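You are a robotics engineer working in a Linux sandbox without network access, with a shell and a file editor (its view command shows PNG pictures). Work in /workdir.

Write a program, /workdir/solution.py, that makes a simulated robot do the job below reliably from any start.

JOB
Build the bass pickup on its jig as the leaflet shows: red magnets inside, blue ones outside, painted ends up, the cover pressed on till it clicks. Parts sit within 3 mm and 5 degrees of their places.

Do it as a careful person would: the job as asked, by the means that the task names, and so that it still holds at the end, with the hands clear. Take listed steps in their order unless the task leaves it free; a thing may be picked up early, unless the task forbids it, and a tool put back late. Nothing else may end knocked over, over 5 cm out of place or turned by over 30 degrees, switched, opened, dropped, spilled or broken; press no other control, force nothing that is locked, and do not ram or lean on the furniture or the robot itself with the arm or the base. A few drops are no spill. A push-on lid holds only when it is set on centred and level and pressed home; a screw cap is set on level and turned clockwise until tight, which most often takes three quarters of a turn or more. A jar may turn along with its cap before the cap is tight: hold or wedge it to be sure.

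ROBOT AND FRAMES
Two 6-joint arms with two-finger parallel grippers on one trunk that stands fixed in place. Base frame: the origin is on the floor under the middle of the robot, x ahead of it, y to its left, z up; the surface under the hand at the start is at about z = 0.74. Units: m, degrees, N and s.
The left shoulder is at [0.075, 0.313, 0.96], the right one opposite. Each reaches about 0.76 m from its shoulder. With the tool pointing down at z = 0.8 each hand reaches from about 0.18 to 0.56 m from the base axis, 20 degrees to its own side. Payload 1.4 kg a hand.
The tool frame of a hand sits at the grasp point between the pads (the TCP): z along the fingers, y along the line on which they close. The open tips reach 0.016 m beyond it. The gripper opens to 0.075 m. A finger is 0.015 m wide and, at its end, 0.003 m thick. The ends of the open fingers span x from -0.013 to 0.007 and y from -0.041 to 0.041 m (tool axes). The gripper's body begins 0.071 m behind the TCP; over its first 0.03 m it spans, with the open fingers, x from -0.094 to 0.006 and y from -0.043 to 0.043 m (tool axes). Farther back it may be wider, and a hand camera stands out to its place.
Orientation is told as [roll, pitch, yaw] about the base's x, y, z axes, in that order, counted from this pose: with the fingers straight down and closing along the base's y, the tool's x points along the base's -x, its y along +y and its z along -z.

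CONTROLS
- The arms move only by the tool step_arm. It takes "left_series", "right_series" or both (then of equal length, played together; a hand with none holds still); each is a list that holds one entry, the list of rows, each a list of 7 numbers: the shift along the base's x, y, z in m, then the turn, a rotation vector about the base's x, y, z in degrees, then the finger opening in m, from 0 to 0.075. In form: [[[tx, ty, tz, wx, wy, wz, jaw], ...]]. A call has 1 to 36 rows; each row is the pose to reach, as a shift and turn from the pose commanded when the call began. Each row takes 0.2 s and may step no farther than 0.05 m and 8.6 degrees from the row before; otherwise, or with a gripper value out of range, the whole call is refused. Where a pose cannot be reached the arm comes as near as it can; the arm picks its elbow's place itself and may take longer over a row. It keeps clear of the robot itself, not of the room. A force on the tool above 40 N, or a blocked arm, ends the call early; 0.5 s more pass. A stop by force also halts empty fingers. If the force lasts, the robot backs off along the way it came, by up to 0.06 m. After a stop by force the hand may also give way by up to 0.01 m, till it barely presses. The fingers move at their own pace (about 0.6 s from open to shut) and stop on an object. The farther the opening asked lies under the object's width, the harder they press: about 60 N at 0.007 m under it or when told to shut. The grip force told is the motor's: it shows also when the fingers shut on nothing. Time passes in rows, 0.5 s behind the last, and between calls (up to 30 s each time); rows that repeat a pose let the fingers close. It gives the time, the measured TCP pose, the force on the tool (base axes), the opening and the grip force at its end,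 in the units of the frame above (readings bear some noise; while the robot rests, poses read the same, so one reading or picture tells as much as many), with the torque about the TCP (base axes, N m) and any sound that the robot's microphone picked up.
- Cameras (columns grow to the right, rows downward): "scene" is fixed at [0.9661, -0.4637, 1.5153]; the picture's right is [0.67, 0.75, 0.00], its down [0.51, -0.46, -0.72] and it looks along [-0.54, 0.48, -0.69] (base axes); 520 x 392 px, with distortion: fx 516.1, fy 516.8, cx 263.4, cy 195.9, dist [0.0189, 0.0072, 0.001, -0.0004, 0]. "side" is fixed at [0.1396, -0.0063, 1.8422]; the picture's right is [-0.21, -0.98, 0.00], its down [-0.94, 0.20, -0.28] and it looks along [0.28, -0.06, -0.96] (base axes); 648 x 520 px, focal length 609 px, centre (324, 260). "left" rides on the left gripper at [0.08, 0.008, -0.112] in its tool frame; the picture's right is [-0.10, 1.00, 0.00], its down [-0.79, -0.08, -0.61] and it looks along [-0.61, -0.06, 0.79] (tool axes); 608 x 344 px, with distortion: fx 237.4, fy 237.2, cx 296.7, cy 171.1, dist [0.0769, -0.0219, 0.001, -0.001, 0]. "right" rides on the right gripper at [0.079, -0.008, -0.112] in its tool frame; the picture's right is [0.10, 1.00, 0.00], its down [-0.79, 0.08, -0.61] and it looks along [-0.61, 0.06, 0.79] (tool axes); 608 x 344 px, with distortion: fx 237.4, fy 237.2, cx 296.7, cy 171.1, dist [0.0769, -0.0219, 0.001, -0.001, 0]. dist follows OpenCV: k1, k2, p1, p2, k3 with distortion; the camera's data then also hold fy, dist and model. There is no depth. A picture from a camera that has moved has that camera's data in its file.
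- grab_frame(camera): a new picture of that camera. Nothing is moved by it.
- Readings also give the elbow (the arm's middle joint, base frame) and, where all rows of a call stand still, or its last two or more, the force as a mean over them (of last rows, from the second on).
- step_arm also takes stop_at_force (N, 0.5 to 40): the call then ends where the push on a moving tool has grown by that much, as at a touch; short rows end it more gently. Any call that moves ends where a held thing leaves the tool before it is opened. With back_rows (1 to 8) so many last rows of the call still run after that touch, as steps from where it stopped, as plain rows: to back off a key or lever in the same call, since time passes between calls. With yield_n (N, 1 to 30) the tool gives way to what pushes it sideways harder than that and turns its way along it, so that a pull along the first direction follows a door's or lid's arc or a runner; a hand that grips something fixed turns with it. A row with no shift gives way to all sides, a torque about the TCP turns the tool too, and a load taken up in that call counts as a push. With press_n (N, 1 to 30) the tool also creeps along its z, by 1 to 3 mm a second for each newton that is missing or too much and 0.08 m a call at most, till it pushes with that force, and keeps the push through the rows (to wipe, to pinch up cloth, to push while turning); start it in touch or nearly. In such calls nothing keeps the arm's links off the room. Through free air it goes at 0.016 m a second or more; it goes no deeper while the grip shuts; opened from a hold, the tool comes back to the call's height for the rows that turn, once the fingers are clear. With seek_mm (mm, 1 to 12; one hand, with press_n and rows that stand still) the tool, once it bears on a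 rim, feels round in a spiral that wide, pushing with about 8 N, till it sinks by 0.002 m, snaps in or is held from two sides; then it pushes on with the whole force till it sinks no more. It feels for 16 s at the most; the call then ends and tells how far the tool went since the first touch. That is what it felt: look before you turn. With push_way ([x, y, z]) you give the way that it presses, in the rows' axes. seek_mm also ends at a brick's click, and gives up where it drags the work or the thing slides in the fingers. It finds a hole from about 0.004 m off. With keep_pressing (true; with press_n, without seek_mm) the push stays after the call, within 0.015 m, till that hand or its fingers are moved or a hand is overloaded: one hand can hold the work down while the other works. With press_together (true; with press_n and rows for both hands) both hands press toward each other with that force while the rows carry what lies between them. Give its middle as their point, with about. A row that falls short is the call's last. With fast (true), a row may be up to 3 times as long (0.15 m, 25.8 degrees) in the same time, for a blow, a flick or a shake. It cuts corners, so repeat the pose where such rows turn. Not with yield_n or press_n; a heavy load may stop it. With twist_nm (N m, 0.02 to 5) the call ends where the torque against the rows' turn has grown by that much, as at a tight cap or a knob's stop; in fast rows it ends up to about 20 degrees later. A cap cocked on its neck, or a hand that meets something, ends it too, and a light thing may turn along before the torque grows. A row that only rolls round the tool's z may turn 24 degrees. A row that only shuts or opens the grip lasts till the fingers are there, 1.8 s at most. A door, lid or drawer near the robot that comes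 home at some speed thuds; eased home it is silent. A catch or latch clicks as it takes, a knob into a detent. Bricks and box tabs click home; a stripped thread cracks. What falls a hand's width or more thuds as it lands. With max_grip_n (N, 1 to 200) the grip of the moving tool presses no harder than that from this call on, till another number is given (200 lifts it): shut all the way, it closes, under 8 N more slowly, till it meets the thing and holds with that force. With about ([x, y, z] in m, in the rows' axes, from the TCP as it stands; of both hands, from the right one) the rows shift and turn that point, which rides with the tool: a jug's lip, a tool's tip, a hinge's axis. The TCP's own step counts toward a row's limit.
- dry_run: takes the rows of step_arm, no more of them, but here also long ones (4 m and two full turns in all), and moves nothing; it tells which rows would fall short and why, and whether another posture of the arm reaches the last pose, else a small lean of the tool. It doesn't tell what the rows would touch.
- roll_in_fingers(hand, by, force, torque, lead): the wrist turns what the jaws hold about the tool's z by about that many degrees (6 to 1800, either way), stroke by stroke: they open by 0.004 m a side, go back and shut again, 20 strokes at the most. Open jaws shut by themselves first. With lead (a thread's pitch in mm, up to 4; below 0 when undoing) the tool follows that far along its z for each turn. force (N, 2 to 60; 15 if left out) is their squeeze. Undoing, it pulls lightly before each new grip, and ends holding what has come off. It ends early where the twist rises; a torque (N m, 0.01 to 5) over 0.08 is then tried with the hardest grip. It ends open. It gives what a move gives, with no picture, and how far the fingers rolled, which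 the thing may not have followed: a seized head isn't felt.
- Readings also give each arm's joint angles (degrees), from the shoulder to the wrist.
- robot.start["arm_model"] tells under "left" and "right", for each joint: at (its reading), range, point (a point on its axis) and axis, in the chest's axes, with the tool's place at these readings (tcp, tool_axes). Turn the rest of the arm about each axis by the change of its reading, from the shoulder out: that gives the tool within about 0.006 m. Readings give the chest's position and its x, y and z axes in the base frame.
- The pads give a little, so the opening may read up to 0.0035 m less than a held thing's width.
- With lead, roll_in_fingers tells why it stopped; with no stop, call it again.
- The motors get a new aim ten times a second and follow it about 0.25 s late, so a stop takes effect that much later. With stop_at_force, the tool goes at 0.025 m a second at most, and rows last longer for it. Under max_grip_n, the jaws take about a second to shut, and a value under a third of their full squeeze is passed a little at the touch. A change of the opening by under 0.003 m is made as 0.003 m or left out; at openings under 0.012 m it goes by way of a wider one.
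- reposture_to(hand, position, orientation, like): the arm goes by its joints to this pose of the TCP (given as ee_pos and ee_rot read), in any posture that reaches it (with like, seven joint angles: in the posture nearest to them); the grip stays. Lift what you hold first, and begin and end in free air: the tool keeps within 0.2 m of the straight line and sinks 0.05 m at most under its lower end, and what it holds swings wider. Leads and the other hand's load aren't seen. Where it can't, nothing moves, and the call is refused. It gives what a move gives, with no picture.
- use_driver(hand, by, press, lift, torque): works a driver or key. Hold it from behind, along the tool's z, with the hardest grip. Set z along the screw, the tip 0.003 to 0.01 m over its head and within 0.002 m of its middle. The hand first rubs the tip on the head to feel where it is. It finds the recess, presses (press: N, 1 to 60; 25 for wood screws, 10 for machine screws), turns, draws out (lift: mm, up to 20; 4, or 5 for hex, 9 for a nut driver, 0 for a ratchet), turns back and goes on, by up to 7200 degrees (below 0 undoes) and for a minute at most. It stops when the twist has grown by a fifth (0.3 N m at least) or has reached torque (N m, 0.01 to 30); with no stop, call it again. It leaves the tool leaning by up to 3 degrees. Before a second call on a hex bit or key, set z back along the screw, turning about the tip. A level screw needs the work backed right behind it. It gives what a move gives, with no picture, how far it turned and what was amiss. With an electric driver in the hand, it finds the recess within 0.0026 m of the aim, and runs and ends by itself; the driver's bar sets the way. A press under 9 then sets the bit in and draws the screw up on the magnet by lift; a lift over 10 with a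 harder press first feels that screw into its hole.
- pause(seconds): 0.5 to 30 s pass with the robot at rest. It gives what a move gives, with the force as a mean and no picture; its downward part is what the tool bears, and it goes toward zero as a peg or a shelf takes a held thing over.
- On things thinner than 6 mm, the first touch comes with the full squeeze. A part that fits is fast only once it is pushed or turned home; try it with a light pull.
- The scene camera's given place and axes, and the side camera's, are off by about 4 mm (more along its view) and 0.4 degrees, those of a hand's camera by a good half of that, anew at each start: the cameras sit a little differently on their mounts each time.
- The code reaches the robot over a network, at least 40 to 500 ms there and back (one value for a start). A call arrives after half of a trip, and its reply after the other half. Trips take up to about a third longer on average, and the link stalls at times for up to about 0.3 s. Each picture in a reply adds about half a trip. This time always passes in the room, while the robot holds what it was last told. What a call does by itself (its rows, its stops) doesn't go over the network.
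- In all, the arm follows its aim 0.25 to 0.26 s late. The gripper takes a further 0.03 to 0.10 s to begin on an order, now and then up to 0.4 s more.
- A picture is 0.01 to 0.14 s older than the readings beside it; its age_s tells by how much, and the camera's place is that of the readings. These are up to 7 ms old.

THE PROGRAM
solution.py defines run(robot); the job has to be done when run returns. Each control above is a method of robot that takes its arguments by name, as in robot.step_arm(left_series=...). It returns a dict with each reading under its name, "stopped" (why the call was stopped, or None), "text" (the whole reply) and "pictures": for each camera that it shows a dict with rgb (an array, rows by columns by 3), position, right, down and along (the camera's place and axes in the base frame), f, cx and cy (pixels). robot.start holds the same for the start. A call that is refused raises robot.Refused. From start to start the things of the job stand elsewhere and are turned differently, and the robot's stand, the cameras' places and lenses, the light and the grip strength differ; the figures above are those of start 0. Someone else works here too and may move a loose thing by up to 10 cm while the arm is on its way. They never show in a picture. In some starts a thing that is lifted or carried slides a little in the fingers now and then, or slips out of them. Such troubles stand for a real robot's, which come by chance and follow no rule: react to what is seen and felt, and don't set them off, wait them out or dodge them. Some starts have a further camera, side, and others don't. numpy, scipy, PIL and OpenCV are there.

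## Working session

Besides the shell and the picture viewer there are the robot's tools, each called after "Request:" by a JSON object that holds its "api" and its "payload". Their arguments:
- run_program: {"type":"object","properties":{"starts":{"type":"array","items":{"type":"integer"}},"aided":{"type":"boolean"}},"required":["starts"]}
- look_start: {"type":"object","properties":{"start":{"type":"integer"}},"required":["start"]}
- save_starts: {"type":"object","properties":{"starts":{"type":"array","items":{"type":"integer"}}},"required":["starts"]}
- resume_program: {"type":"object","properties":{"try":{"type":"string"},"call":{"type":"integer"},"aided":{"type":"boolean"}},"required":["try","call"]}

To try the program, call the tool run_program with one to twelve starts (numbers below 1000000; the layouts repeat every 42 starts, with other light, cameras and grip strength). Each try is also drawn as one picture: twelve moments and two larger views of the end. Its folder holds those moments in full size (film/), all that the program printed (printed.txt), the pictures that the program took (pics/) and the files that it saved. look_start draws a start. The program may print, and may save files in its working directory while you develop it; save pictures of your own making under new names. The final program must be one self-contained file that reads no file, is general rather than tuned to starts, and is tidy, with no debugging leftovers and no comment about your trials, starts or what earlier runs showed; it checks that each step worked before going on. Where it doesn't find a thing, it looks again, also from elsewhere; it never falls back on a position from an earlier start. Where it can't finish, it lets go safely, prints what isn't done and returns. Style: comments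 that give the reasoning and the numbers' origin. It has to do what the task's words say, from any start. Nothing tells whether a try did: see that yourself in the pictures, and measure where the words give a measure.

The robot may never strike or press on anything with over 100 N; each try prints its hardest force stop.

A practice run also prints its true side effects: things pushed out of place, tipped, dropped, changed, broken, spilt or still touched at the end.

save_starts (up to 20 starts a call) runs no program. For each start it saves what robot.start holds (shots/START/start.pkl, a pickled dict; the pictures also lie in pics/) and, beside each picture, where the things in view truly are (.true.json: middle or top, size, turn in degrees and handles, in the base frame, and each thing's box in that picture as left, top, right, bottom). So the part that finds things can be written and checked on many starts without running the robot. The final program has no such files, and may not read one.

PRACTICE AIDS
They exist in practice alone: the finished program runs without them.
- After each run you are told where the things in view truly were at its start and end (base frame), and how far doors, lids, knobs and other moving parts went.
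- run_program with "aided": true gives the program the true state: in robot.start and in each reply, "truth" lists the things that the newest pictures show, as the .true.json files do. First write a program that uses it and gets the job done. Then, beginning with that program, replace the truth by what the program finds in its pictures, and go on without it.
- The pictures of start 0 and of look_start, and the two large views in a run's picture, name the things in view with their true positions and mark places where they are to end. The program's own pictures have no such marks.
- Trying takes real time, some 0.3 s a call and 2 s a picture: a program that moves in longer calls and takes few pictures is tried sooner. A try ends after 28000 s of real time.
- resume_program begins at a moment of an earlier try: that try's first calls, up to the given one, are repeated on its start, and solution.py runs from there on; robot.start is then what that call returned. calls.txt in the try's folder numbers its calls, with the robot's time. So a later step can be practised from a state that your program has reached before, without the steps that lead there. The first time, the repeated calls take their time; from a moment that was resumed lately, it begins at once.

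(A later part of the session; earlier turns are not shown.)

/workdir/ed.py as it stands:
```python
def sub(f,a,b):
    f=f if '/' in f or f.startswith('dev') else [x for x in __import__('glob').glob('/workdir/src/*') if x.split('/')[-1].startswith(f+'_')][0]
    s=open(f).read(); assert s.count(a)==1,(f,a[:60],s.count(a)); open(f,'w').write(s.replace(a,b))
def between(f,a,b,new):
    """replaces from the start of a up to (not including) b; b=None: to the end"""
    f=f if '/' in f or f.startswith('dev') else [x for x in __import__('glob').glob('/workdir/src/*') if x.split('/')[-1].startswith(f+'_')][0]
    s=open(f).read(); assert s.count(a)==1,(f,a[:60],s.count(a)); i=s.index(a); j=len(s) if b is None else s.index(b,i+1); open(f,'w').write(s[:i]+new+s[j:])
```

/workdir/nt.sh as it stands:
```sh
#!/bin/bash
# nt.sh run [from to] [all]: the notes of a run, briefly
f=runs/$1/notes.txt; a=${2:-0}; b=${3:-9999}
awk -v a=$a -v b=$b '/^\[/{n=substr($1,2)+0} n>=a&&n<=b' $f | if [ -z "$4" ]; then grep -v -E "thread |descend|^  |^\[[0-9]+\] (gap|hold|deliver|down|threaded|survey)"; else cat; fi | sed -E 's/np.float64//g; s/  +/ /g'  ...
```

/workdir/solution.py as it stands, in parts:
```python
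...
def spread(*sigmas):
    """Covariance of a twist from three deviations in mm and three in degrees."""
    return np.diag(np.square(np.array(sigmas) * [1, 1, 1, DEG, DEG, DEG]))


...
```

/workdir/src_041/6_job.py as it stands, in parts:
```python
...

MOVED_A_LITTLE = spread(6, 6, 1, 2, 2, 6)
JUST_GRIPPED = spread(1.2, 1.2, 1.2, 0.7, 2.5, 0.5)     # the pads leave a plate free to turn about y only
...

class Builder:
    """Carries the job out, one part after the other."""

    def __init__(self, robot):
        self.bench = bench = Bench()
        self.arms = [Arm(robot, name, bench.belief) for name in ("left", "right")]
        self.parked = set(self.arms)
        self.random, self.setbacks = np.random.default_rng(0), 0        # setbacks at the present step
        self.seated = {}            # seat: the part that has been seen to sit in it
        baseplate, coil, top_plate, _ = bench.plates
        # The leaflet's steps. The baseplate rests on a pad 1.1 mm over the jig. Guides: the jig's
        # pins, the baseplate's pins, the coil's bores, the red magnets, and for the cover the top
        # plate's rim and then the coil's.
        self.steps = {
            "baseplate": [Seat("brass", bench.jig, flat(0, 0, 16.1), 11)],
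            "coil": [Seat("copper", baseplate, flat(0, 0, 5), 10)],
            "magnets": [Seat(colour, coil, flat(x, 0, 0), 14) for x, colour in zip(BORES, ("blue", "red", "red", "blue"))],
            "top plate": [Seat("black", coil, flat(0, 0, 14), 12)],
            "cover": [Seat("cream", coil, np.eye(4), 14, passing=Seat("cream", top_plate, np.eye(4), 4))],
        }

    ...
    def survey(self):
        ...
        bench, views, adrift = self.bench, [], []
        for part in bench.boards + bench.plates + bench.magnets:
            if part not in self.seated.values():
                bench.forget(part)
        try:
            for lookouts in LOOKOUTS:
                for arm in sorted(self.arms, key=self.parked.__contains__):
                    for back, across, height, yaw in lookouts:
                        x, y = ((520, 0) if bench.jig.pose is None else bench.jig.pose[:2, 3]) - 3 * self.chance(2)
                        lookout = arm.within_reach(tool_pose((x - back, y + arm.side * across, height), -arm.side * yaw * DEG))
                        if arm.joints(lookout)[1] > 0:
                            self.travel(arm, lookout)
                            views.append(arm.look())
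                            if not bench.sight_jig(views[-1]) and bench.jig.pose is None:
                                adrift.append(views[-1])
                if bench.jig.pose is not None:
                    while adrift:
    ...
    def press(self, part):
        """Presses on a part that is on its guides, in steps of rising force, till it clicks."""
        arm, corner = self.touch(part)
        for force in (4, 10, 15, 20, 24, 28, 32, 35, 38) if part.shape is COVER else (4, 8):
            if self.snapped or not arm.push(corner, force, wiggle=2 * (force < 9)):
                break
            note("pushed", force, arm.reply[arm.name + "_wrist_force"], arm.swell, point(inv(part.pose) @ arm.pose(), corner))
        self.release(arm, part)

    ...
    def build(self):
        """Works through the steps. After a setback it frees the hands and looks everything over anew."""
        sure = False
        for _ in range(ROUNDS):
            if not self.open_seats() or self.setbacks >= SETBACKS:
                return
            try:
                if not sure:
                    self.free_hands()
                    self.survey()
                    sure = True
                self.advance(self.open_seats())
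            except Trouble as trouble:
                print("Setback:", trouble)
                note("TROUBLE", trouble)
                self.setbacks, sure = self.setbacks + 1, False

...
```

Request:
{"api": "run_program", "payload": {"starts": [212,213,214,215,216,217,218,219,220,221,222,223]}}

```text
start 212: the program ran to its end; ended at 809 s after 334 calls; force stops 0; side effects: none; picture: runs/042_start212/film.png
truly, at the start (base frame, m): brass baseplate middle [0.482, 0.254, 0.756], turned -171.0 degrees; copper coil middle [0.632, -0.342, 0.759], turned 119.0 degrees; short magnet middle [0.479, -0.353, 0.752], turned -163.0 degrees; tall magnet middle [0.478, -0.298, 0.753], turned 131.0 degrees; tall magnet middle [0.487, -0.234, 0.753], turned 35.0 degrees; short magnet middle [0.54, -0.331, 0.756], turned -90.0 degrees; top plate middle [0.569, 0.154, 0.759], turned -3.0 degrees; pickup cover middle [0.565, 0.084, 0.76], turned -3.0 degrees; red patch plug middle [0.56, 0.335, 0.747], turned -178.0 degrees; red patch lead middle [0.581, 0.459, 0.743]; yellow patch plug middle [0.56, -0.436, 0.747], turned 2.0 degrees; red patch plug middle [0.6, 0.335, 0.747], turned -178.0 degrees; yellow patch lead middle [0.58, -0.559, 0.743]; yellow patch plug middle [0.6, -0.436, 0.747], turned 2.0 degrees; green patch plug middle [0.64, 0.335, 0.747], turned -178.0 degrees; green patch lead middle [0.66, 0.459, 0.743]
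truly, at the end (base frame, m): brass baseplate middle [0.57, -0.051, 0.763], turned 90.0 degrees; copper coil middle [0.569, -0.051, 0.768], turned -90.0 degrees; short magnet middle [0.569, -0.08, 0.773], turned 45.0 degrees; tall magnet middle [0.569, -0.042, 0.774], turned -36.0 degrees; tall magnet middle [0.569, -0.061, 0.774], turned -141.0 degrees; short magnet middle [0.569, -0.022, 0.773], turned 90.0 degrees; top plate middle [0.569, -0.051, 0.777], turned -90.0 degrees; pickup cover middle [0.57, -0.051, 0.771], turned 90.0 degrees; red patch plug middle [0.56, 0.335, 0.747], turned -178.0 degrees; yellow patch plug middle [0.56, -0.436, 0.747], turned 2.0 degrees; red patch lead middle [0.581, 0.459, 0.743]; red patch plug middle [0.6, 0.335, 0.747], turned -178.0 degrees; yellow patch plug middle [0.6, -0.436, 0.747], turned 2.0 degrees; magnet board middle [0.57, -0.265, 0.746], turned -90.0 degrees; yellow patch lead middle [0.58, -0.559, 0.743]; green patch plug middle [0.64, 0.335, 0.747], turned -178.0 degrees
The pickup is built and its cover has clicked.
cpu 153 s, calls 334, t 808.4

start 213: the program ran to its end; ended at 931 s after 405 calls; force stops 0; side effects: none; picture: runs/042_start213/film.png
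truly, at the start (base frame, m): brass baseplate middle [0.573, 0.288, 0.764], turned 25.0 degrees; copper coil middle [0.547, -0.307, 0.757], turned -23.0 degrees; short magnet middle [0.54, -0.193, 0.756], turned -90.0 degrees; tall magnet middle [0.476, -0.125, 0.753], turned 99.0 degrees; tall magnet middle [0.515, -0.122, 0.753], turned 28.0 degrees; short magnet middle [0.475, -0.22, 0.752], turned -173.0 degrees; top plate middle [0.566, 0.198, 0.759], turned 3.0 degrees; pickup cover middle [0.521, 0.141, 0.76], turned -4.0 degrees; red patch lead middle [0.581, 0.509, 0.743]; red patch plug middle [0.56, 0.385, 0.747], turned -178.0 degrees; yellow patch plug middle [0.56, -0.386, 0.747], turned 2.0 degrees; yellow patch lead middle [0.58, -0.509, 0.743]; red patch plug middle [0.6, 0.385, 0.747], turned -178.0 degrees; yellow patch plug middle [0.6, -0.386, 0.747], turned 2.0 degrees; green patch lead middle [0.66, 0.509, 0.743]; green patch plug middle [0.64, 0.385, 0.747], turned -178.0 degrees
truly, at the end (base frame, m): brass baseplate middle [0.57, 0.0, 0.763], turned -90.0 degrees; copper coil middle [0.57, 0.001, 0.768], turned 90.0 degrees; short magnet middle [0.57, 0.03, 0.773], turned -135.0 degrees; tall magnet middle [0.57, 0.01, 0.774], turned 107.0 degrees; tall magnet middle [0.57, -0.009, 0.774], turned 176.0 degrees; short magnet middle [0.569, -0.029, 0.773], turned -15.0 degrees; top plate middle [0.57, 0.001, 0.777], turned -89.0 degrees; pickup cover middle [0.57, 0.0, 0.771], turned -89.0 degrees; red patch plug middle [0.56, 0.385, 0.747], turned -178.0 degrees; yellow patch plug middle [0.56, -0.386, 0.747], turned 2.0 degrees; red patch plug middle [0.6, 0.385, 0.747], turned -178.0 degrees; red patch lead middle [0.581, 0.509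, 0.743]; yellow patch lead middle [0.58, -0.509, 0.743]; yellow patch plug middle [0.6, -0.386, 0.747], turned 2.0 degrees; plate board middle [0.56, 0.201, 0.748], turned -87.0 degrees; magnet board middle [0.569, -0.215, 0.746], turned -90.0 degrees
Setback: the coil slipped out of the fingers
Setback: the cover slipped out of the fingers
The pickup is built and its cover has clicked.
cpu 215 s, calls 405, t 930.8

start 214: the program ran to its end; ended at 573 s after 292 calls; force stops 0; side effects: none; picture: runs/042_start214/film.png
truly, at the start (base frame, m): brass baseplate middle [0.376, 0.12, 0.753], turned 91.0 degrees; copper coil middle [0.489, -0.367, 0.759], turned 98.0 degrees; short magnet middle [0.535, -0.408, 0.752], turned 94.0 degrees; tall magnet middle [0.376, -0.219, 0.753], turned -152.0 degrees; tall magnet middle [0.517, -0.214, 0.753], turned 84.0 degrees; short magnet middle [0.391, -0.389, 0.752], turned -81.0 degrees; top plate middle [0.477, 0.112, 0.759], turned 0.0 degrees; pickup cover middle [0.477, 0.042, 0.76], turned 0.0 degrees; red patch lead middle [0.481, 0.409, 0.743]; red patch plug middle [0.46, 0.285, 0.747], turned -178.0 degrees; red patch plug middle [0.5, 0.285, 0.747], turned -178.0 degrees; magnet board middle [0.47, -0.315, 0.746], turned -90.0 degrees; green patch lead middle [0.56, 0.409, 0.743]; green patch plug middle [0.54, 0.285, 0.747], turned -178.0 degrees; pickup jig middle [0.47, -0.1, 0.753], turned -90.0 degrees; green patch plug middle [0.58, 0.285, 0.747], turned -178.0 degrees
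truly, at the end (base frame, m): brass baseplate middle [0.47, -0.101, 0.763], turned 90.0 degrees; copper coil middle [0.469, -0.101, 0.768], turned -90.0 degrees; short magnet middle [0.469, -0.13, 0.773], turned -70.0 degrees; tall magnet middle [0.469, -0.11, 0.774], turned 135.0 degrees; tall magnet middle [0.469, -0.091, 0.774], turned -65.0 degrees; short magnet middle [0.47, -0.072, 0.773], turned -155.0 degrees; top plate middle [0.47, -0.101, 0.777], turned -90.0 degrees; pickup cover middle [0.47, -0.101, 0.771], turned 90.0 degrees; red patch plug middle [0.46, 0.285, 0.747], turned -178.0 degrees; red patch lead middle [0.481, 0.409, 0.743]; yellow patch plug middle [0.46, -0.486, 0.747], turned 2.0 degrees; magnet board middle [0.47, -0.315, 0.746], turned -90.0 degrees; red patch plug middle [0.5, 0.285, 0.747], turned -178.0 degrees; yellow patch plug middle [0.5, -0.486, 0.747], turned 2.0 degrees; green patch plug middle [0.54, 0.285, 0.747], turned -178.0 degrees; blue patch plug middle [0.54, -0.486, 0.747], turned 2.0 degrees
truly, parts that move: middle fret slides from 0 (shut) to 2 (open) mm: 0 at the start, 0 to 0 on the way, 0 at the end
The pickup is built and its cover has clicked.
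cpu 99 s, calls 292, t 572.7

start 215: the program ran to its end; ended at 723 s after 317 calls; force stops 0; side effects: none; picture: runs/042_start215/film.png
truly, at the start (base frame, m): brass baseplate middle [0.521, 0.178, 0.761], turned 167.0 degrees; copper coil middle [0.379, -0.273, 0.755], turned 38.0 degrees; short magnet middle [0.379, -0.36, 0.746], turned 85.0 degrees; tall magnet middle [0.377, -0.395, 0.753], turned 52.0 degrees; tall magnet middle [0.523, -0.216, 0.753], turned -125.0 degrees; short magnet middle [0.476, -0.41, 0.752], turned 149.0 degrees; top plate middle [0.466, 0.096, 0.759], turned -3.0 degrees; pickup cover middle [0.462, 0.026, 0.76], turned -3.0 degrees; pickup jig middle [0.47, -0.1, 0.753], turned -90.0 degrees; magnet board middle [0.47, -0.315, 0.746], turned -90.0 degrees; red patch lead middle [0.481, 0.409, 0.743]; pickup leaflet middle [0.634, -0.1, 0.883], turned -90.0 degrees; red patch plug middle [0.46, 0.285, 0.747], turned -178.0 degrees; red patch plug middle [0.5, 0.285, 0.747], turned -178.0 degrees; green patch lead middle [0.56, 0.409, 0.743]; green patch plug middle [0.54, 0.285, 0.747], turned -178.0 degrees
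truly, at the end (base frame, m): brass baseplate middle [0.47, -0.1, 0.763], turned 90.0 degrees; copper coil middle [0.47, -0.1, 0.768], turned 90.0 degrees; short magnet middle [0.47, -0.129, 0.773], turned -165.0 degrees; tall magnet middle [0.47, -0.11, 0.774], turned -23.0 degrees; tall magnet middle [0.47, -0.09, 0.774], turned 88.0 degrees; short magnet middle [0.471, -0.071, 0.773], turned 75.0 degrees; top plate middle [0.471, -0.1, 0.777], turned -90.0 degrees; pickup cover middle [0.47, -0.1, 0.771], turned 90.0 degrees; red patch lead middle [0.481, 0.409, 0.743]; red patch plug middle [0.46, 0.285, 0.747], turned -178.0 degrees; yellow patch plug middle [0.46, -0.486, 0.747], turned 2.0 degrees; magnet board middle [0.47, -0.315, 0.746], turned -90.0 degrees; red patch plug middle [0.5, 0.285, 0.747], turned -178.0 degrees; yellow patch plug middle [0.5, -0.486, 0.747], turned 2.0 degrees; green patch plug middle [0.54, 0.285, 0.747], turned -178.0 degrees; blue patch plug middle [0.54, -0.486, 0.747], turned 2.0 degrees
truly, parts that move: middle fret slides from 0 (shut) to 2 (open) mm: 0 at the start, 0 to 0 on the way, 0 at the end
The pickup is built and its cover has clicked.
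cpu 139 s, calls 317, t 722.6

start 216: the program ran to its end; ended at 645 s after 287 calls; force stops 0; side effects: none; picture: runs/042_start216/film.png
truly, at the start (base frame, m): brass baseplate middle [0.449, 0.204, 0.764], turned 71.0 degrees; copper coil middle [0.526, -0.375, 0.759], turned -120.0 degrees; short magnet middle [0.378, -0.307, 0.752], turned 57.0 degrees; tall magnet middle [0.44, -0.249, 0.758], turned -90.0 degrees; tall magnet middle [0.457, -0.407, 0.753], turned 164.0 degrees; short magnet middle [0.396, -0.251, 0.752], turned -165.0 degrees; top plate middle [0.477, 0.112, 0.759], turned 0.0 degrees; pickup cover middle [0.396, 0.056, 0.76], turned -8.0 degrees; plate board middle [0.47, 0.115, 0.748], turned -90.0 degrees; pickup jig middle [0.47, -0.1, 0.753], turned -90.0 degrees; magnet board middle [0.47, -0.315, 0.746], turned -90.0 degrees; red patch plug middle [0.46, 0.285, 0.747], turned -178.0 degrees; pickup leaflet middle [0.637, -0.083, 0.883], turned -89.0 degrees; red patch plug middle [0.5, 0.285, 0.747], turned -178.0 degrees; green patch plug middle [0.54, 0.285, 0.747], turned -178.0 degrees
truly, at the end (base frame, m): brass baseplate middle [0.469, -0.1, 0.763], turned 90.0 degrees; copper coil middle [0.469, -0.1, 0.768], turned 89.0 degrees; short magnet middle [0.469, -0.129, 0.773], turned -36.0 degrees; tall magnet middle [0.469, -0.09, 0.774], turned -165.0 degrees; tall magnet middle [0.469, -0.109, 0.774], turned 90.0 degrees; short magnet middle [0.47, -0.07, 0.773], turned 124.0 degrees; top plate middle [0.469, -0.1, 0.777], turned -91.0 degrees; pickup cover middle [0.469, -0.1, 0.771], turned 90.0 degrees; red patch lead middle [0.481, 0.409, 0.743]; red patch plug middle [0.46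, 0.285, 0.747], turned -178.0 degrees; yellow patch plug middle [0.46, -0.486, 0.747], turned 2.0 degrees; magnet board middle [0.47, -0.316, 0.746], turned -90.0 degrees; red patch plug middle [0.5, 0.285, 0.747], turned -178.0 degrees; yellow patch plug middle [0.5, -0.486, 0.747], turned 2.0 degrees; green patch plug middle [0.54, 0.285, 0.747], turned -178.0 degrees; green patch lead middle [0.56, 0.409, 0.743]
The pickup is built and its cover has clicked.
cpu 95 s, calls 287, t 644.7

start 217: the program ran to its end; ended at 696 s after 301 calls; force stops 0; side effects: none; picture: runs/042_start217/film.png
truly, at the start (base frame, m): brass baseplate middle [0.527, 0.341, 0.76], turned 6.0 degrees; copper coil middle [0.433, -0.11, 0.759], turned 16.0 degrees; short magnet middle [0.381, -0.169, 0.752], turned 75.0 degrees; tall magnet middle [0.385, -0.244, 0.753], turned 44.0 degrees; tall magnet middle [0.38, -0.062, 0.753], turned -8.0 degrees; short magnet middle [0.436, -0.259, 0.752], turned 150.0 degrees; top plate middle [0.454, 0.262, 0.759], turned -11.0 degrees; pickup cover middle [0.44, 0.193, 0.76], turned -11.0 degrees; plate board middle [0.448, 0.266, 0.748], turned -101.0 degrees; yellow patch plug middle [0.46, -0.336, 0.747], turned 2.0 degrees; yellow patch lead middle [0.48, -0.459, 0.743]; yellow patch plug middle [0.5, -0.336, 0.747], turned 2.0 degrees; blue patch plug middle [0.54, -0.336, 0.747], turned 2.0 degrees; red patch plug middle [0.46, 0.435, 0.747], turned -178.0 degrees; blue patch lead middle [0.56, -0.459, 0.743]; pickup jig middle [0.47, 0.05, 0.753], turned -90.0 degrees
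truly, at the end (base frame, m): brass baseplate middle [0.47, 0.049, 0.763], turned -90.0 degrees; copper coil middle [0.469, 0.05, 0.768], turned 90.0 degrees; short magnet middle [0.47, 0.02, 0.773], turned -135.0 degrees; tall magnet middle [0.469, 0.04, 0.774], turned -29.0 degrees; tall magnet middle [0.47, 0.059, 0.774], turned 13.0 degrees; short magnet middle [0.47, 0.079, 0.773], turned 165.0 degrees; top plate middle [0.47, 0.049, 0.777], turned -90.0 degrees; pickup cover middle [0.47, 0.049, 0.771], turned -90.0 degrees; red patch plug middle [0.46, 0.435, 0.747], turned -178.0 degrees; yellow patch plug middle [0.46, -0.336, 0.747], turned 2.0 degrees; plate board middle [0.448, 0.266, 0.748], turned -101.0 degrees; red patch plug middle [0.5, 0.435, 0.747], turned -178.0 degrees; yellow patch lead middle [0.48, -0.459, 0.743]; yellow patch plug middle [0.5, -0.336, 0.747], turned 2.0 degrees; red patch lead middle [0.481, 0.559, 0.743]; green patch plug middle [0.54, 0.435, 0.747], turned -178.0 degrees
truly, parts that move: middle fret slides from 0 (shut) to 2 (open) mm: 0 at the start, 0 to 0 on the way, 0 at the end
The pickup is built and its cover has clicked.
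cpu 99 s, calls 301, t 696.2

start 218: the program ran to its end; ended at 559 s after 287 calls; force stops 0; side effects: none; picture: runs/042_start218/film.png
truly, at the start (base frame, m): brass baseplate middle [0.377, 0.355, 0.755], turned 168.0 degrees; copper coil middle [0.454, -0.224, 0.759], turned 151.0 degrees; short magnet middle [0.444, -0.147, 0.756], turned -89.0 degrees; tall magnet middle [0.474, -0.07, 0.753], turned 26.0 degrees; tall magnet middle [0.512, -0.066, 0.753], turned -160.0 degrees; short magnet middle [0.377, -0.07, 0.752], turned 142.0 degrees; top plate middle [0.477, 0.262, 0.759], turned 0.0 degrees; pickup cover middle [0.477, 0.192, 0.76], turned 0.0 degrees; plate board middle [0.47, 0.265, 0.748], turned -90.0 degrees; yellow patch plug middle [0.46, -0.335, 0.747], turned 2.0 degrees; pickup jig middle [0.47, 0.05, 0.753], turned -90.0 degrees; yellow patch lead middle [0.48, -0.459, 0.743]; yellow patch plug middle [0.5, -0.335, 0.747], turned 2.0 degrees; red patch plug middle [0.46, 0.435, 0.747], turned -178.0 degrees; pickup leaflet middle [0.634, 0.05, 0.883], turned -90.0 degrees; blue patch plug middle [0.54, -0.335, 0.747], turned 2.0 degrees
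truly, at the end (base frame, m): brass baseplate middle [0.47, 0.05, 0.763], turned 90.0 degrees; copper coil middle [0.469, 0.05, 0.768], turned -90.0 degrees; short magnet middle [0.469, 0.021, 0.773], turned 64.0 degrees; tall magnet middle [0.469, 0.04, 0.774], turned 74.0 degrees; tall magnet middle [0.469, 0.059, 0.774], turned -157.0 degrees; short magnet middle [0.469, 0.079, 0.773], turned 20.0 degrees; top plate middle [0.47, 0.05, 0.777], turned -90.0 degrees; pickup cover middle [0.47, 0.05, 0.771], turned -89.0 degrees; red patch plug middle [0.46, 0.435, 0.747], turned -178.0 degrees; yellow patch plug middle [0.46, -0.335, 0.747], turned 2.0 degrees; red patch plug middle [0.5, 0.435, 0.747], turned -178.0 degrees; plate board middle [0.47, 0.265, 0.748], turned -90.0 degrees; yellow patch lead middle [0.48, -0.459, 0.743]; yellow patch plug middle [0.5, -0.335, 0.747], turned 2.0 degrees; red patch lead middle [0.48, 0.559, 0.743]; green patch plug middle [0.54, 0.435, 0.747], turned -178.0 degrees
truly, parts that move: middle fret slides from 0 (shut) to 2 (open) mm: 0 at the start, 0 to 0 on the way, 0 at the end
The pickup is built and its cover has clicked.
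cpu 88 s, calls 287, t 558.5

start 219: the program ran to its end; ended at 537 s after 271 calls; force stops 0; side effects: none; picture: runs/042_start219/film.png
truly, at the start (base frame, m): brass baseplate middle [0.483, 0.24, 0.763], turned -180.0 degrees; copper coil middle [0.56, -0.351, 0.759], turned -92.0 degrees; short magnet middle [0.511, -0.166, 0.752], turned 36.0 degrees; tall magnet middle [0.447, -0.195, 0.753], turned 107.0 degrees; tall magnet middle [0.431, -0.249, 0.753], turned 107.0 degrees; short magnet middle [0.583, -0.162, 0.752], turned 81.0 degrees; top plate middle [0.527, 0.162, 0.759], turned 0.0 degrees; pickup cover middle [0.432, 0.095, 0.756], turned -89.0 degrees; magnet board middle [0.52, -0.265, 0.746], turned -102.0 degrees; pickup jig middle [0.52, -0.05, 0.753], turned -90.0 degrees; pickup leaflet middle [0.684, -0.05, 0.883], turned -90.0 degrees; yellow patch plug middle [0.51, -0.436, 0.747], turned 2.0 degrees; plate board middle [0.52, 0.165, 0.748], turned -90.0 degrees; yellow patch plug middle [0.55, -0.436, 0.747], turned 2.0 degrees; blue patch plug middle [0.59, -0.436, 0.747], turned 2.0 degrees; blue patch plug middle [0.63, -0.436, 0.747], turned 2.0 degrees
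truly, at the end (base frame, m): brass baseplate middle [0.519, -0.05, 0.763], turned 90.0 degrees; copper coil middle [0.519, -0.051, 0.768], turned 91.0 degrees; short magnet middle [0.52, -0.08, 0.773], turned -115.0 degrees; tall magnet middle [0.52, -0.06, 0.774], turned 31.0 degrees; tall magnet middle [0.52, -0.041, 0.774], turned 30.0 degrees; short magnet middle [0.52, -0.021, 0.773], turned -116.0 degrees; top plate middle [0.519, -0.05, 0.777], turned -89.0 degrees; pickup cover middle [0.519, -0.05, 0.771], turned -90.0 degrees; yellow patch plug middle [0.51, -0.436, 0.747], turned 2.0 degrees; red patch plug middle [0.51, 0.335, 0.747], turned -178.0 degrees; magnet board middle [0.52, -0.265, 0.746], turned -102.0 degrees; yellow patch plug middle [0.55, -0.436, 0.747], turned 2.0 degrees; red patch lead middle [0.531, 0.459, 0.743]; red patch plug middle [0.55, 0.335, 0.747], turned -178.0 degrees; yellow patch lead middle [0.53, -0.559, 0.743]; blue patch plug middle [0.59, -0.436, 0.747], turned 2.0 degrees
truly, parts that move: middle fret slides from 0 (shut) to 2 (open) mm: 0 at the start, 0 to 0 on the way, 0 at the end
The pickup is built and its cover has clicked.
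cpu 94 s, calls 271, t 536.8

start 220: the program ran to its end; ended at 574 s after 289 calls; force stops 0; side effects: none; picture: runs/042_start220/film.png
truly, at the start (base frame, m): brass baseplate middle [0.401, 0.335, 0.757], turned -74.0 degrees; copper coil middle [0.375, -0.235, 0.747], turned -97.0 degrees; short magnet middle [0.44, -0.143, 0.756], turned -90.0 degrees; tall magnet middle [0.45, -0.07, 0.753], turned -88.0 degrees; tall magnet middle [0.416, -0.06, 0.753], turned 109.0 degrees; short magnet middle [0.388, -0.141, 0.752], turned -29.0 degrees; top plate middle [0.475, 0.259, 0.759], turned 1.0 degrees; pickup cover middle [0.422, 0.203, 0.76], turned -170.0 degrees; plate board middle [0.469, 0.262, 0.748], turned -89.0 degrees; yellow patch plug middle [0.46, -0.336, 0.747], turned 2.0 degrees; yellow patch lead middle [0.48, -0.459, 0.743]; yellow patch plug middle [0.5, -0.336, 0.747], turned 2.0 degrees; pickup jig middle [0.47, 0.05, 0.753], turned -90.0 degrees; blue patch plug middle [0.54, -0.336, 0.747], turned 2.0 degrees; red patch plug middle [0.46, 0.435, 0.747], turned -178.0 degrees; blue patch lead middle [0.56, -0.459, 0.743]
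truly, at the end (base frame, m): brass baseplate middle [0.47, 0.049, 0.763], turned -90.0 degrees; copper coil middle [0.469, 0.049, 0.768], turned -90.0 degrees; short magnet middle [0.469, 0.02, 0.773], turned 59.0 degrees; tall magnet middle [0.469, 0.039, 0.774], turned 93.0 degrees; tall magnet middle [0.469, 0.059, 0.774], turned 92.0 degrees; short magnet middle [0.469, 0.078, 0.773], turned -150.0 degrees; top plate middle [0.469, 0.05, 0.777], turned -90.0 degrees; pickup cover middle [0.47, 0.049, 0.771], turned 91.0 degrees; yellow patch plug middle [0.46, -0.336, 0.747], turned 2.0 degrees; red patch plug middle [0.46, 0.435, 0.747], turned -178.0 degrees; yellow patch lead middle [0.48, -0.459, 0.743]; yellow patch plug middle [0.5, -0.336, 0.747], turned 2.0 degrees; red patch plug middle [0.5, 0.435, 0.747], turned -178.0 degrees; plate board middle [0.469, 0.262, 0.748], turned -89.0 degrees; red patch lead middle [0.481, 0.559, 0.743]; blue patch plug middle [0.54, -0.336, 0.747], turned 2.0 degrees
truly, parts that move: middle fret slides from 0 (shut) to 2 (open) mm: 0 at the start, 0 to 0 on the way, 0 at the end
The pickup is built and its cover has clicked.
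cpu 100 s, calls 289, t 573.9

start 221: the program ran to its end; ended at 798 s after 358 calls; force stops 0; side effects: none; picture: runs/042_start221/film.png
truly, at the start (base frame, m): brass baseplate middle [0.584, 0.295, 0.762], turned 106.0 degrees; copper coil middle [0.608, -0.249, 0.759], turned 15.0 degrees; short magnet middle [0.496, -0.261, 0.752], turned -21.0 degrees; tall magnet middle [0.541, -0.115, 0.753], turned -28.0 degrees; tall magnet middle [0.491, -0.18, 0.753], turned -118.0 degrees; short magnet middle [0.514, -0.107, 0.746], turned 155.0 degrees; top plate middle [0.577, 0.211, 0.759], turned 0.0 degrees; pickup cover middle [0.461, 0.25, 0.75], turned -95.0 degrees; plate board middle [0.57, 0.215, 0.748], turned -90.0 degrees; red patch plug middle [0.56, 0.385, 0.747], turned -178.0 degrees; pickup jig middle [0.57, 0.0, 0.753], turned -90.0 degrees; red patch plug middle [0.6, 0.385, 0.747], turned -178.0 degrees; yellow patch plug middle [0.56, -0.386, 0.747], turned 2.0 degrees; yellow patch lead middle [0.58, -0.509, 0.743]; green patch plug middle [0.64, 0.385, 0.747], turned -178.0 degrees; yellow patch plug middle [0.6, -0.386, 0.747], turned 2.0 degrees
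truly, at the end (base frame, m): brass baseplate middle [0.569, 0.0, 0.763], turned 90.0 degrees; copper coil middle [0.569, 0.001, 0.768], turned 90.0 degrees; short magnet middle [0.569, -0.028, 0.773], turned -3.0 degrees; tall magnet middle [0.569, 0.011, 0.774], turned -14.0 degrees; tall magnet middle [0.569, -0.009, 0.774], turned -59.0 degrees; short magnet middle [0.569, 0.03, 0.773], turned -135.0 degrees; top plate middle [0.569, 0.001, 0.777], turned -90.0 degrees; pickup cover middle [0.569, 0.0, 0.771], turned 90.0 degrees; yellow patch plug middle [0.56, -0.386, 0.747], turned 2.0 degrees; red patch plug middle [0.56, 0.385, 0.747], turned -178.0 degrees; yellow patch plug middle [0.6, -0.386, 0.747], turned 2.0 degrees; red patch plug middle [0.6, 0.385, 0.747], turned -178.0 degrees; yellow patch lead middle [0.58, -0.509, 0.743]; red patch lead middle [0.581, 0.509, 0.743]; magnet board middle [0.57, -0.215, 0.746], turned -90.0 degrees; plate board middle [0.57, 0.215, 0.748], turned -90.0 degrees
The pickup is built and its cover has clicked.
cpu 222 s, calls 358, t 798.3

start 222: the program ran to its end; ended at 629 s after 312 calls; force stops 0; side effects: none; picture: runs/042_start222/film.png
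truly, at the start (base frame, m): brass baseplate middle [0.521, 0.381, 0.76], turned 155.0 degrees; copper coil middle [0.505, -0.115, 0.759], turned -90.0 degrees; short magnet middle [0.378, -0.205, 0.752], turned -126.0 degrees; tall magnet middle [0.378, -0.014, 0.753], turned 141.0 degrees; tall magnet middle [0.521, -0.208, 0.753], turned 63.0 degrees; short magnet middle [0.396, -0.12, 0.752], turned 126.0 degrees; top plate middle [0.467, 0.303, 0.759], turned 3.0 degrees; pickup cover middle [0.45, 0.233, 0.76], turned 7.0 degrees; plate board middle [0.46, 0.306, 0.748], turned -87.0 degrees; pickup jig middle [0.47, 0.1, 0.753], turned -90.0 degrees; yellow patch lead middle [0.48, -0.409, 0.743]; yellow patch plug middle [0.46, -0.286, 0.747], turned 2.0 degrees; pickup leaflet middle [0.634, 0.1, 0.883], turned -90.0 degrees; yellow patch plug middle [0.5, -0.286, 0.747], turned 2.0 degrees; red patch plug middle [0.46, 0.485, 0.747], turned -178.0 degrees; blue patch lead middle [0.56, -0.409, 0.743]
truly, at the end (base frame, m): brass baseplate middle [0.47, 0.099, 0.763], turned 90.0 degrees; copper coil middle [0.47, 0.1, 0.768], turned -90.0 degrees; short magnet middle [0.469, 0.07, 0.773], turned 160.0 degrees; tall magnet middle [0.469, 0.109, 0.774], turned 46.0 degrees; tall magnet middle [0.469, 0.09, 0.774], turned -105.0 degrees; short magnet middle [0.469, 0.129, 0.773], turned -164.0 degrees; top plate middle [0.47, 0.1, 0.777], turned -90.0 degrees; pickup cover middle [0.47, 0.099, 0.771], turned -90.0 degrees; yellow patch lead middle [0.48, -0.409, 0.743]; red patch plug middle [0.46, 0.485, 0.747], turned -178.0 degrees; yellow patch plug middle [0.46, -0.286, 0.747], turned 2.0 degrees; plate board middle [0.46, 0.306, 0.748], turned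 -87.0 degrees; red patch plug middle [0.5, 0.485, 0.747], turned -178.0 degrees; yellow patch plug middle [0.5, -0.286, 0.747], turned 2.0 degrees; green patch plug middle [0.54, 0.485, 0.747], turned -178.0 degrees; blue patch plug middle [0.54, -0.286, 0.747], turned 2.0 degrees
truly, parts that move: middle fret slides from 0 (shut) to 2 (open) mm: 0 at the start, 0 to 0 on the way, 0 at the end
The pickup is built and its cover has clicked.
cpu 100 s, calls 312, t 629.3

start 223: the program ran to its end; ended at 570 s after 292 calls; force stops 0; side effects: none; picture: runs/042_start223/film.png
truly, at the start (base frame, m): brass baseplate middle [0.399, 0.382, 0.758], turned -22.0 degrees; copper coil middle [0.399, -0.114, 0.758], turned -150.0 degrees; short magnet middle [0.438, -0.01, 0.752], turned -124.0 degrees; tall magnet middle [0.485, -0.015, 0.753], turned -92.0 degrees; tall magnet middle [0.466, -0.209, 0.753], turned -82.0 degrees; short magnet middle [0.44, -0.181, 0.756], turned -90.0 degrees; top plate middle [0.476, 0.312, 0.759], turned 0.0 degrees; pickup cover middle [0.383, 0.25, 0.756], turned 93.0 degrees; plate board middle [0.47, 0.315, 0.748], turned -90.0 degrees; pickup jig middle [0.47, 0.1, 0.753], turned -90.0 degrees; yellow patch lead middle [0.48, -0.409, 0.743]; yellow patch plug middle [0.46, -0.285, 0.747], turned 2.0 degrees; yellow patch plug middle [0.5, -0.285, 0.747], turned 2.0 degrees; blue patch lead middle [0.56, -0.409, 0.743]; pickup leaflet middle [0.634, 0.1, 0.883], turned -90.0 degrees; blue patch plug middle [0.54, -0.285, 0.747], turned 2.0 degrees
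truly, at the end (base frame, m): brass baseplate middle [0.47, 0.1, 0.763], turned -90.0 degrees; copper coil middle [0.469, 0.099, 0.768], turned -90.0 degrees; short magnet middle [0.469, 0.129, 0.773], turned 114.0 degrees; tall magnet middle [0.47, 0.109, 0.774], turned 105.0 degrees; tall magnet middle [0.47, 0.089, 0.774], turned 117.0 degrees; short magnet middle [0.47, 0.07, 0.773], turned 105.0 degrees; top plate middle [0.469, 0.1, 0.777], turned -90.0 degrees; pickup cover middle [0.47, 0.1, 0.771], turned 90.0 degrees; red patch plug middle [0.46, 0.485, 0.747], turned -178.0 degrees; plate board middle [0.47, 0.315, 0.748], turned -90.0 degrees; yellow patch lead middle [0.48, -0.409, 0.743]; yellow patch plug middle [0.46, -0.285, 0.747], turned 2.0 degrees; red patch plug middle [0.5, 0.485, 0.747], turned -178.0 degrees; yellow patch plug middle [0.5, -0.285, 0.747], turned 2.0 degrees; red patch lead middle [0.48, 0.609, 0.743]; blue patch plug middle [0.54, -0.285, 0.747], turned 2.0 degrees
truly, parts that move: middle fret slides from 0 (shut) to 2 (open) mm: 0 at the start, 0 to 0 on the way, 0 at the end
The pickup is built and its cover has clicked.
cpu 88 s, calls 292, t 569.9
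```

```bash
cd /workdir; cp -r src src_042; for r in 041 042; do for d in runs/${r}_*; do echo -n "$(basename $d | cut -c10-):$(grep -c missed $d/notes.txt) "; done; echo; done; grep -h -E "TROUBLE|replan|slid" runs/042*/notes.txt | cut -c1-120; ./nt.sh 042_start213 | grep -v pushed | cut -c1-110
```

```text
200:0 201:0 202:0 203:0 204:0 205:0 206:3 207:9 208:1 209:0 210:0 211:0 
212:0 213:1 214:0 215:1 216:0 217:1 218:0 219:0 220:0 221:1 222:2 223:1 
[29] slid [-0.09 -0.07 -4.53 -0.05  9.60 -0.09] [ 0.06 -0.08 -4.66 -0.06  9.62 -0.09]
[72] TROUBLE the coil slipped out of the fingers
[321] TROUBLE the cover slipped out of the fingers
[15] route baseplate left c8.4 lean-32 x-10 z2.0 yaw26
[29] slid [-0.09 -0.07 -4.53 -0.05 9.60 -0.09] [ 0.06 -0.08 -4.66 -0.06 9.62 -0.09]
[42] missed
[62] left baseplate 0.85 -0.20 0.30
[62] route coil right c6.0 lean-48 x-10 z8.6 yaw-25
[72] !! stopped in row 8 (right hand): the held thing left the tool; the commanded pose is now the measured on
[72] TROUBLE the coil slipped out of the fingers
[91] route coil right c7.8 lean-44 x-18 z8.2 yaw-33
[134] left coil 0.16 -0.51 1.40
[134] route blue magnet right c1.9 lean32 x-2 z13.2 yaw120
[162] left blue magnet 0.56 -0.25 0.76
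[162] route red magnet right c2.5 lean32 x-2 z16.2 yaw120
[190] left red magnet 0.06 -1.36 1.89
[190] route red magnet left c4.0 lean32 x-2 z16.2 yaw75
[231] left red magnet 0.47 -0.86 0.71
[231] route blue magnet right c6.5 lean4 x-0 z12.5 yaw105 ->rest [390.00 0.00]
[253] left blue magnet [388.32 1.06 739.98]
[253] route blue magnet left c1.5 lean24 x-2 z12.9 yaw30
[281] left blue magnet 0.75 0.52 1.04
[281] route top plate left c9.2 lean-32 x-10 z2.0 yaw4
[309] left top plate 0.61 -0.16 0.70
[311] top plate [-0.66 -0.22 0.02 -0.08 -0.01 0.72]
[311] route cover left c6.1 lean-44 x-10 z15.2 yaw-4
[321] !! stopped in row 6 (left hand): the held thing left the tool; the commanded pose is now the measured on
[321] TROUBLE the cover slipped out of the fingers
[340] route cover left c7.9 lean-44 x-18 z15.2 yaw14
[388] left cover 0.46 1.45 1.05
[388] press left 75 -32.00 7.67
[398] !! None | ['heard: snap']
[404] left cover 0.54 0.57 0.92
```

View /workdir/runs/042_start213/film.png

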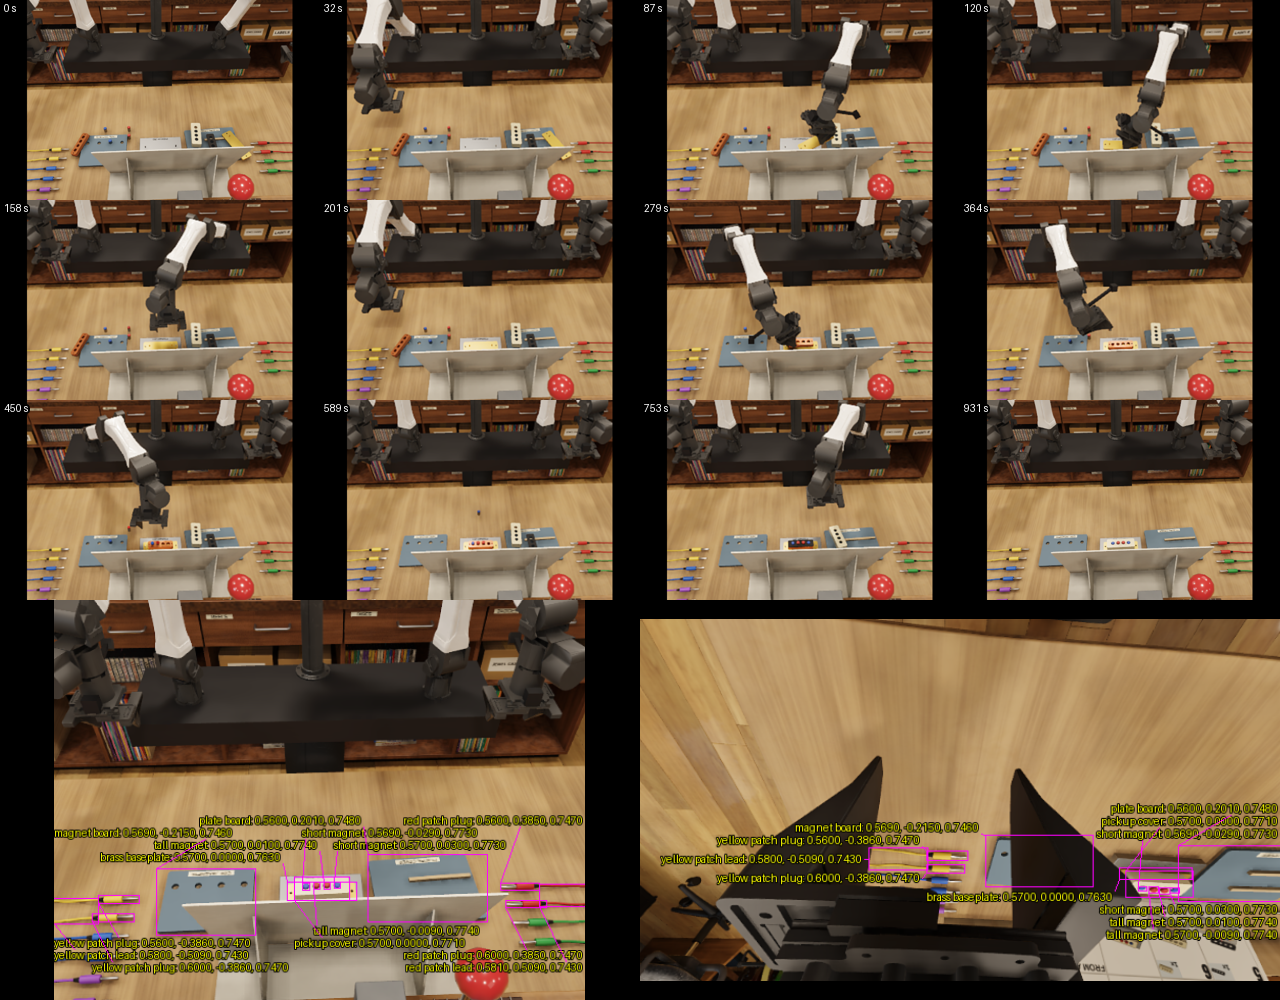

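```bash
cd /workdir && python - <<'EOF'
from ed import *
between('6','MOVED_A_LITTLE = spread','class Builder:','''# How far a part may be from where it is expected (x, y, z in mm, then degrees).
MOVED_A_LITTLE = spread(6, 6, 1, 2, 2, 6)               # nudged; from farther off a new survey finds it
JUST_GRIPPED = spread(1.2, 1.2, 1.2, 0.7, 2.5, 0.5)     # the pads leave a plate free to turn about y only
MAGNET_GRIPPED = spread(0.7, 0.3, 0.5, 0.4, 0.6, 0.01)  # pictures tell little of its depth and tilt
SLIPPED = spread(5, 1, 5, 1, 8, 1)                      # along the pads
MAGNET_SLIPPED = spread(0.7, 0.3, 5, 0.4, 4, 0.01)      # its weight draws it along its axis
JUST_LEFT = spread(1.2, 1.2, 3, 2.5, 2.5, 1.5)          # on its guides, but perhaps not down
MAGNET_LEFT = spread(0.5, 0.5, 3, 1, 1, 0.01)           # likewise in its bore

# Where a part is aimed beside its guides, time after time, in steps of what a lead-in catches.
# It is seen least well along x, toward the camera.
AIMS = [(0, 0), (0, 0), (1, 0), (-1, 0), (2, 0), (-2, 0), (0, 0.7), (0, -0.7)]
GRIP = 45.0                         # N: the parts are hard, and the baseplate's weight twists it in the pads
DRAG = 25.0                         # mm, room for a finger and its play beside a part
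SETBACKS = 10                       # so many are put up with for one part
ROUNDS = 90                         # four times what eight parts take if each is moved twice and checked

# Places from which the table is looked over, in rounds: back from the jig, across to the hand's
# own side, height, and yaw toward the other side. Until the jig is seen they count from straight
# ahead, near the end of the hands' reach.
STRAIGHT_AHEAD = (520, 0)
LOOKOUTS = ([(110, 90, 890, 0), (110, 220, 890, 0), (110, 330, 890, 0)],
            [(200, 360, 880, 0), (200, 190, 880, 0), (200, 30, 880, 0)],
            [(70, 10, 860, 30), (60, 160, 860, 40), (50, 290, 860, 40), (70, 420, 870, 40)],
            [(50, 340, 850, -50), (50, 200, 850, -50), (60, 70, 850, -50), (170, 70, 850, -70)])


''')
sub('6','((520, 0) if bench.jig.pose is None','(STRAIGHT_AHEAD if bench.jig.pose is None')
sub('6','''            except Trouble as trouble:
                print("Setback:", trouble)''','''            except (Trouble, np.linalg.LinAlgError) as trouble:
                print("Setback:", trouble)''')
sub('6','''        self.random, self.setbacks = np.random.default_rng(0), 0        # setbacks at the present step
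''','''        self.random = np.random.default_rng(0)
        self.setbacks = 0           # since a part was last seated
''')
sub('6','''        """Presses on a part that is on its guides, in steps of rising force, till it clicks."""''',
'''        """Presses on a part that is on its guides: lightly, or on the cover in steps of rising
        force till it clicks. The last step is just under the 40 N at which the robot stops."""''')
EOF
sed -n 1,36p src/6_job.py; ./build.sh final; python -m pyflakes solution.py 2>&1 | head; awk '{ if (length($0) > 140) n++ } END { print n " lines > 140" }' solution.py; awk '{ if (length($0) > 120) n++ } END { print n " lines > 120" }' solution.py
```

```text
# ---------------------------------------------------------------- the job

# How far a part may be from where it is expected (x, y, z in mm, then degrees).
MOVED_A_LITTLE = spread(6, 6, 1, 2, 2, 6)               # nudged; from farther off a new survey finds it
JUST_GRIPPED = spread(1.2, 1.2, 1.2, 0.7, 2.5, 0.5)     # the pads leave a plate free to turn about y only
MAGNET_GRIPPED = spread(0.7, 0.3, 0.5, 0.4, 0.6, 0.01)  # pictures tell little of its depth and tilt
SLIPPED = spread(5, 1, 5, 1, 8, 1)                      # along the pads
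MAGNET_SLIPPED = spread(0.7, 0.3, 5, 0.4, 4, 0.01)      # its weight draws it along its axis
JUST_LEFT = spread(1.2, 1.2, 3, 2.5, 2.5, 1.5)          # on its guides, but perhaps not down
MAGNET_LEFT = spread(0.5, 0.5, 3, 1, 1, 0.01)           # likewise in its bore

# Where a part is aimed beside its guides, time after time, in steps of what a lead-in catches.
# It is seen least well along x, toward the camera.
AIMS = [(0, 0), (0, 0), (1, 0), (-1, 0), (2, 0), (-2, 0), (0, 0.7), (0, -0.7)]
GRIP = 45.0                         # N: the parts are hard, and the baseplate's weight twists it in the pads
DRAG = 25.0                         # mm, room for a finger and its play beside a part
SETBACKS = 10                       # so many are put up with for one part
ROUNDS = 90                         # four times what eight parts take if each is moved twice and checked

# Places from which the table is looked over, in rounds: back from the jig, across to the hand's
# own side, height, and yaw toward the other side. Until the jig is seen they count from straight
# ahead, near the end of the hands' reach.
STRAIGHT_AHEAD = (520, 0)
LOOKOUTS = ([(110, 90, 890, 0), (110, 220, 890, 0), (110, 330, 890, 0)],
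            [(200, 360, 880, 0), (200, 190, 880, 0), (200, 30, 880, 0)],
            [(70, 10, 860, 30), (60, 160, 860, 40), (50, 290, 860, 40), (70, 420, 870, 40)],
            [(50, 340, 850, -50), (50, 200, 850, -50), (60, 70, 850, -50), (170, 70, 850, -70)])


class Builder:
    """Carries the job out, one part after the other."""

    def __init__(self, robot):
        self.bench = bench = Bench()
1955 solution.py
python3.13: No module named pyflakes
6 lines > 140
47 lines > 120
```

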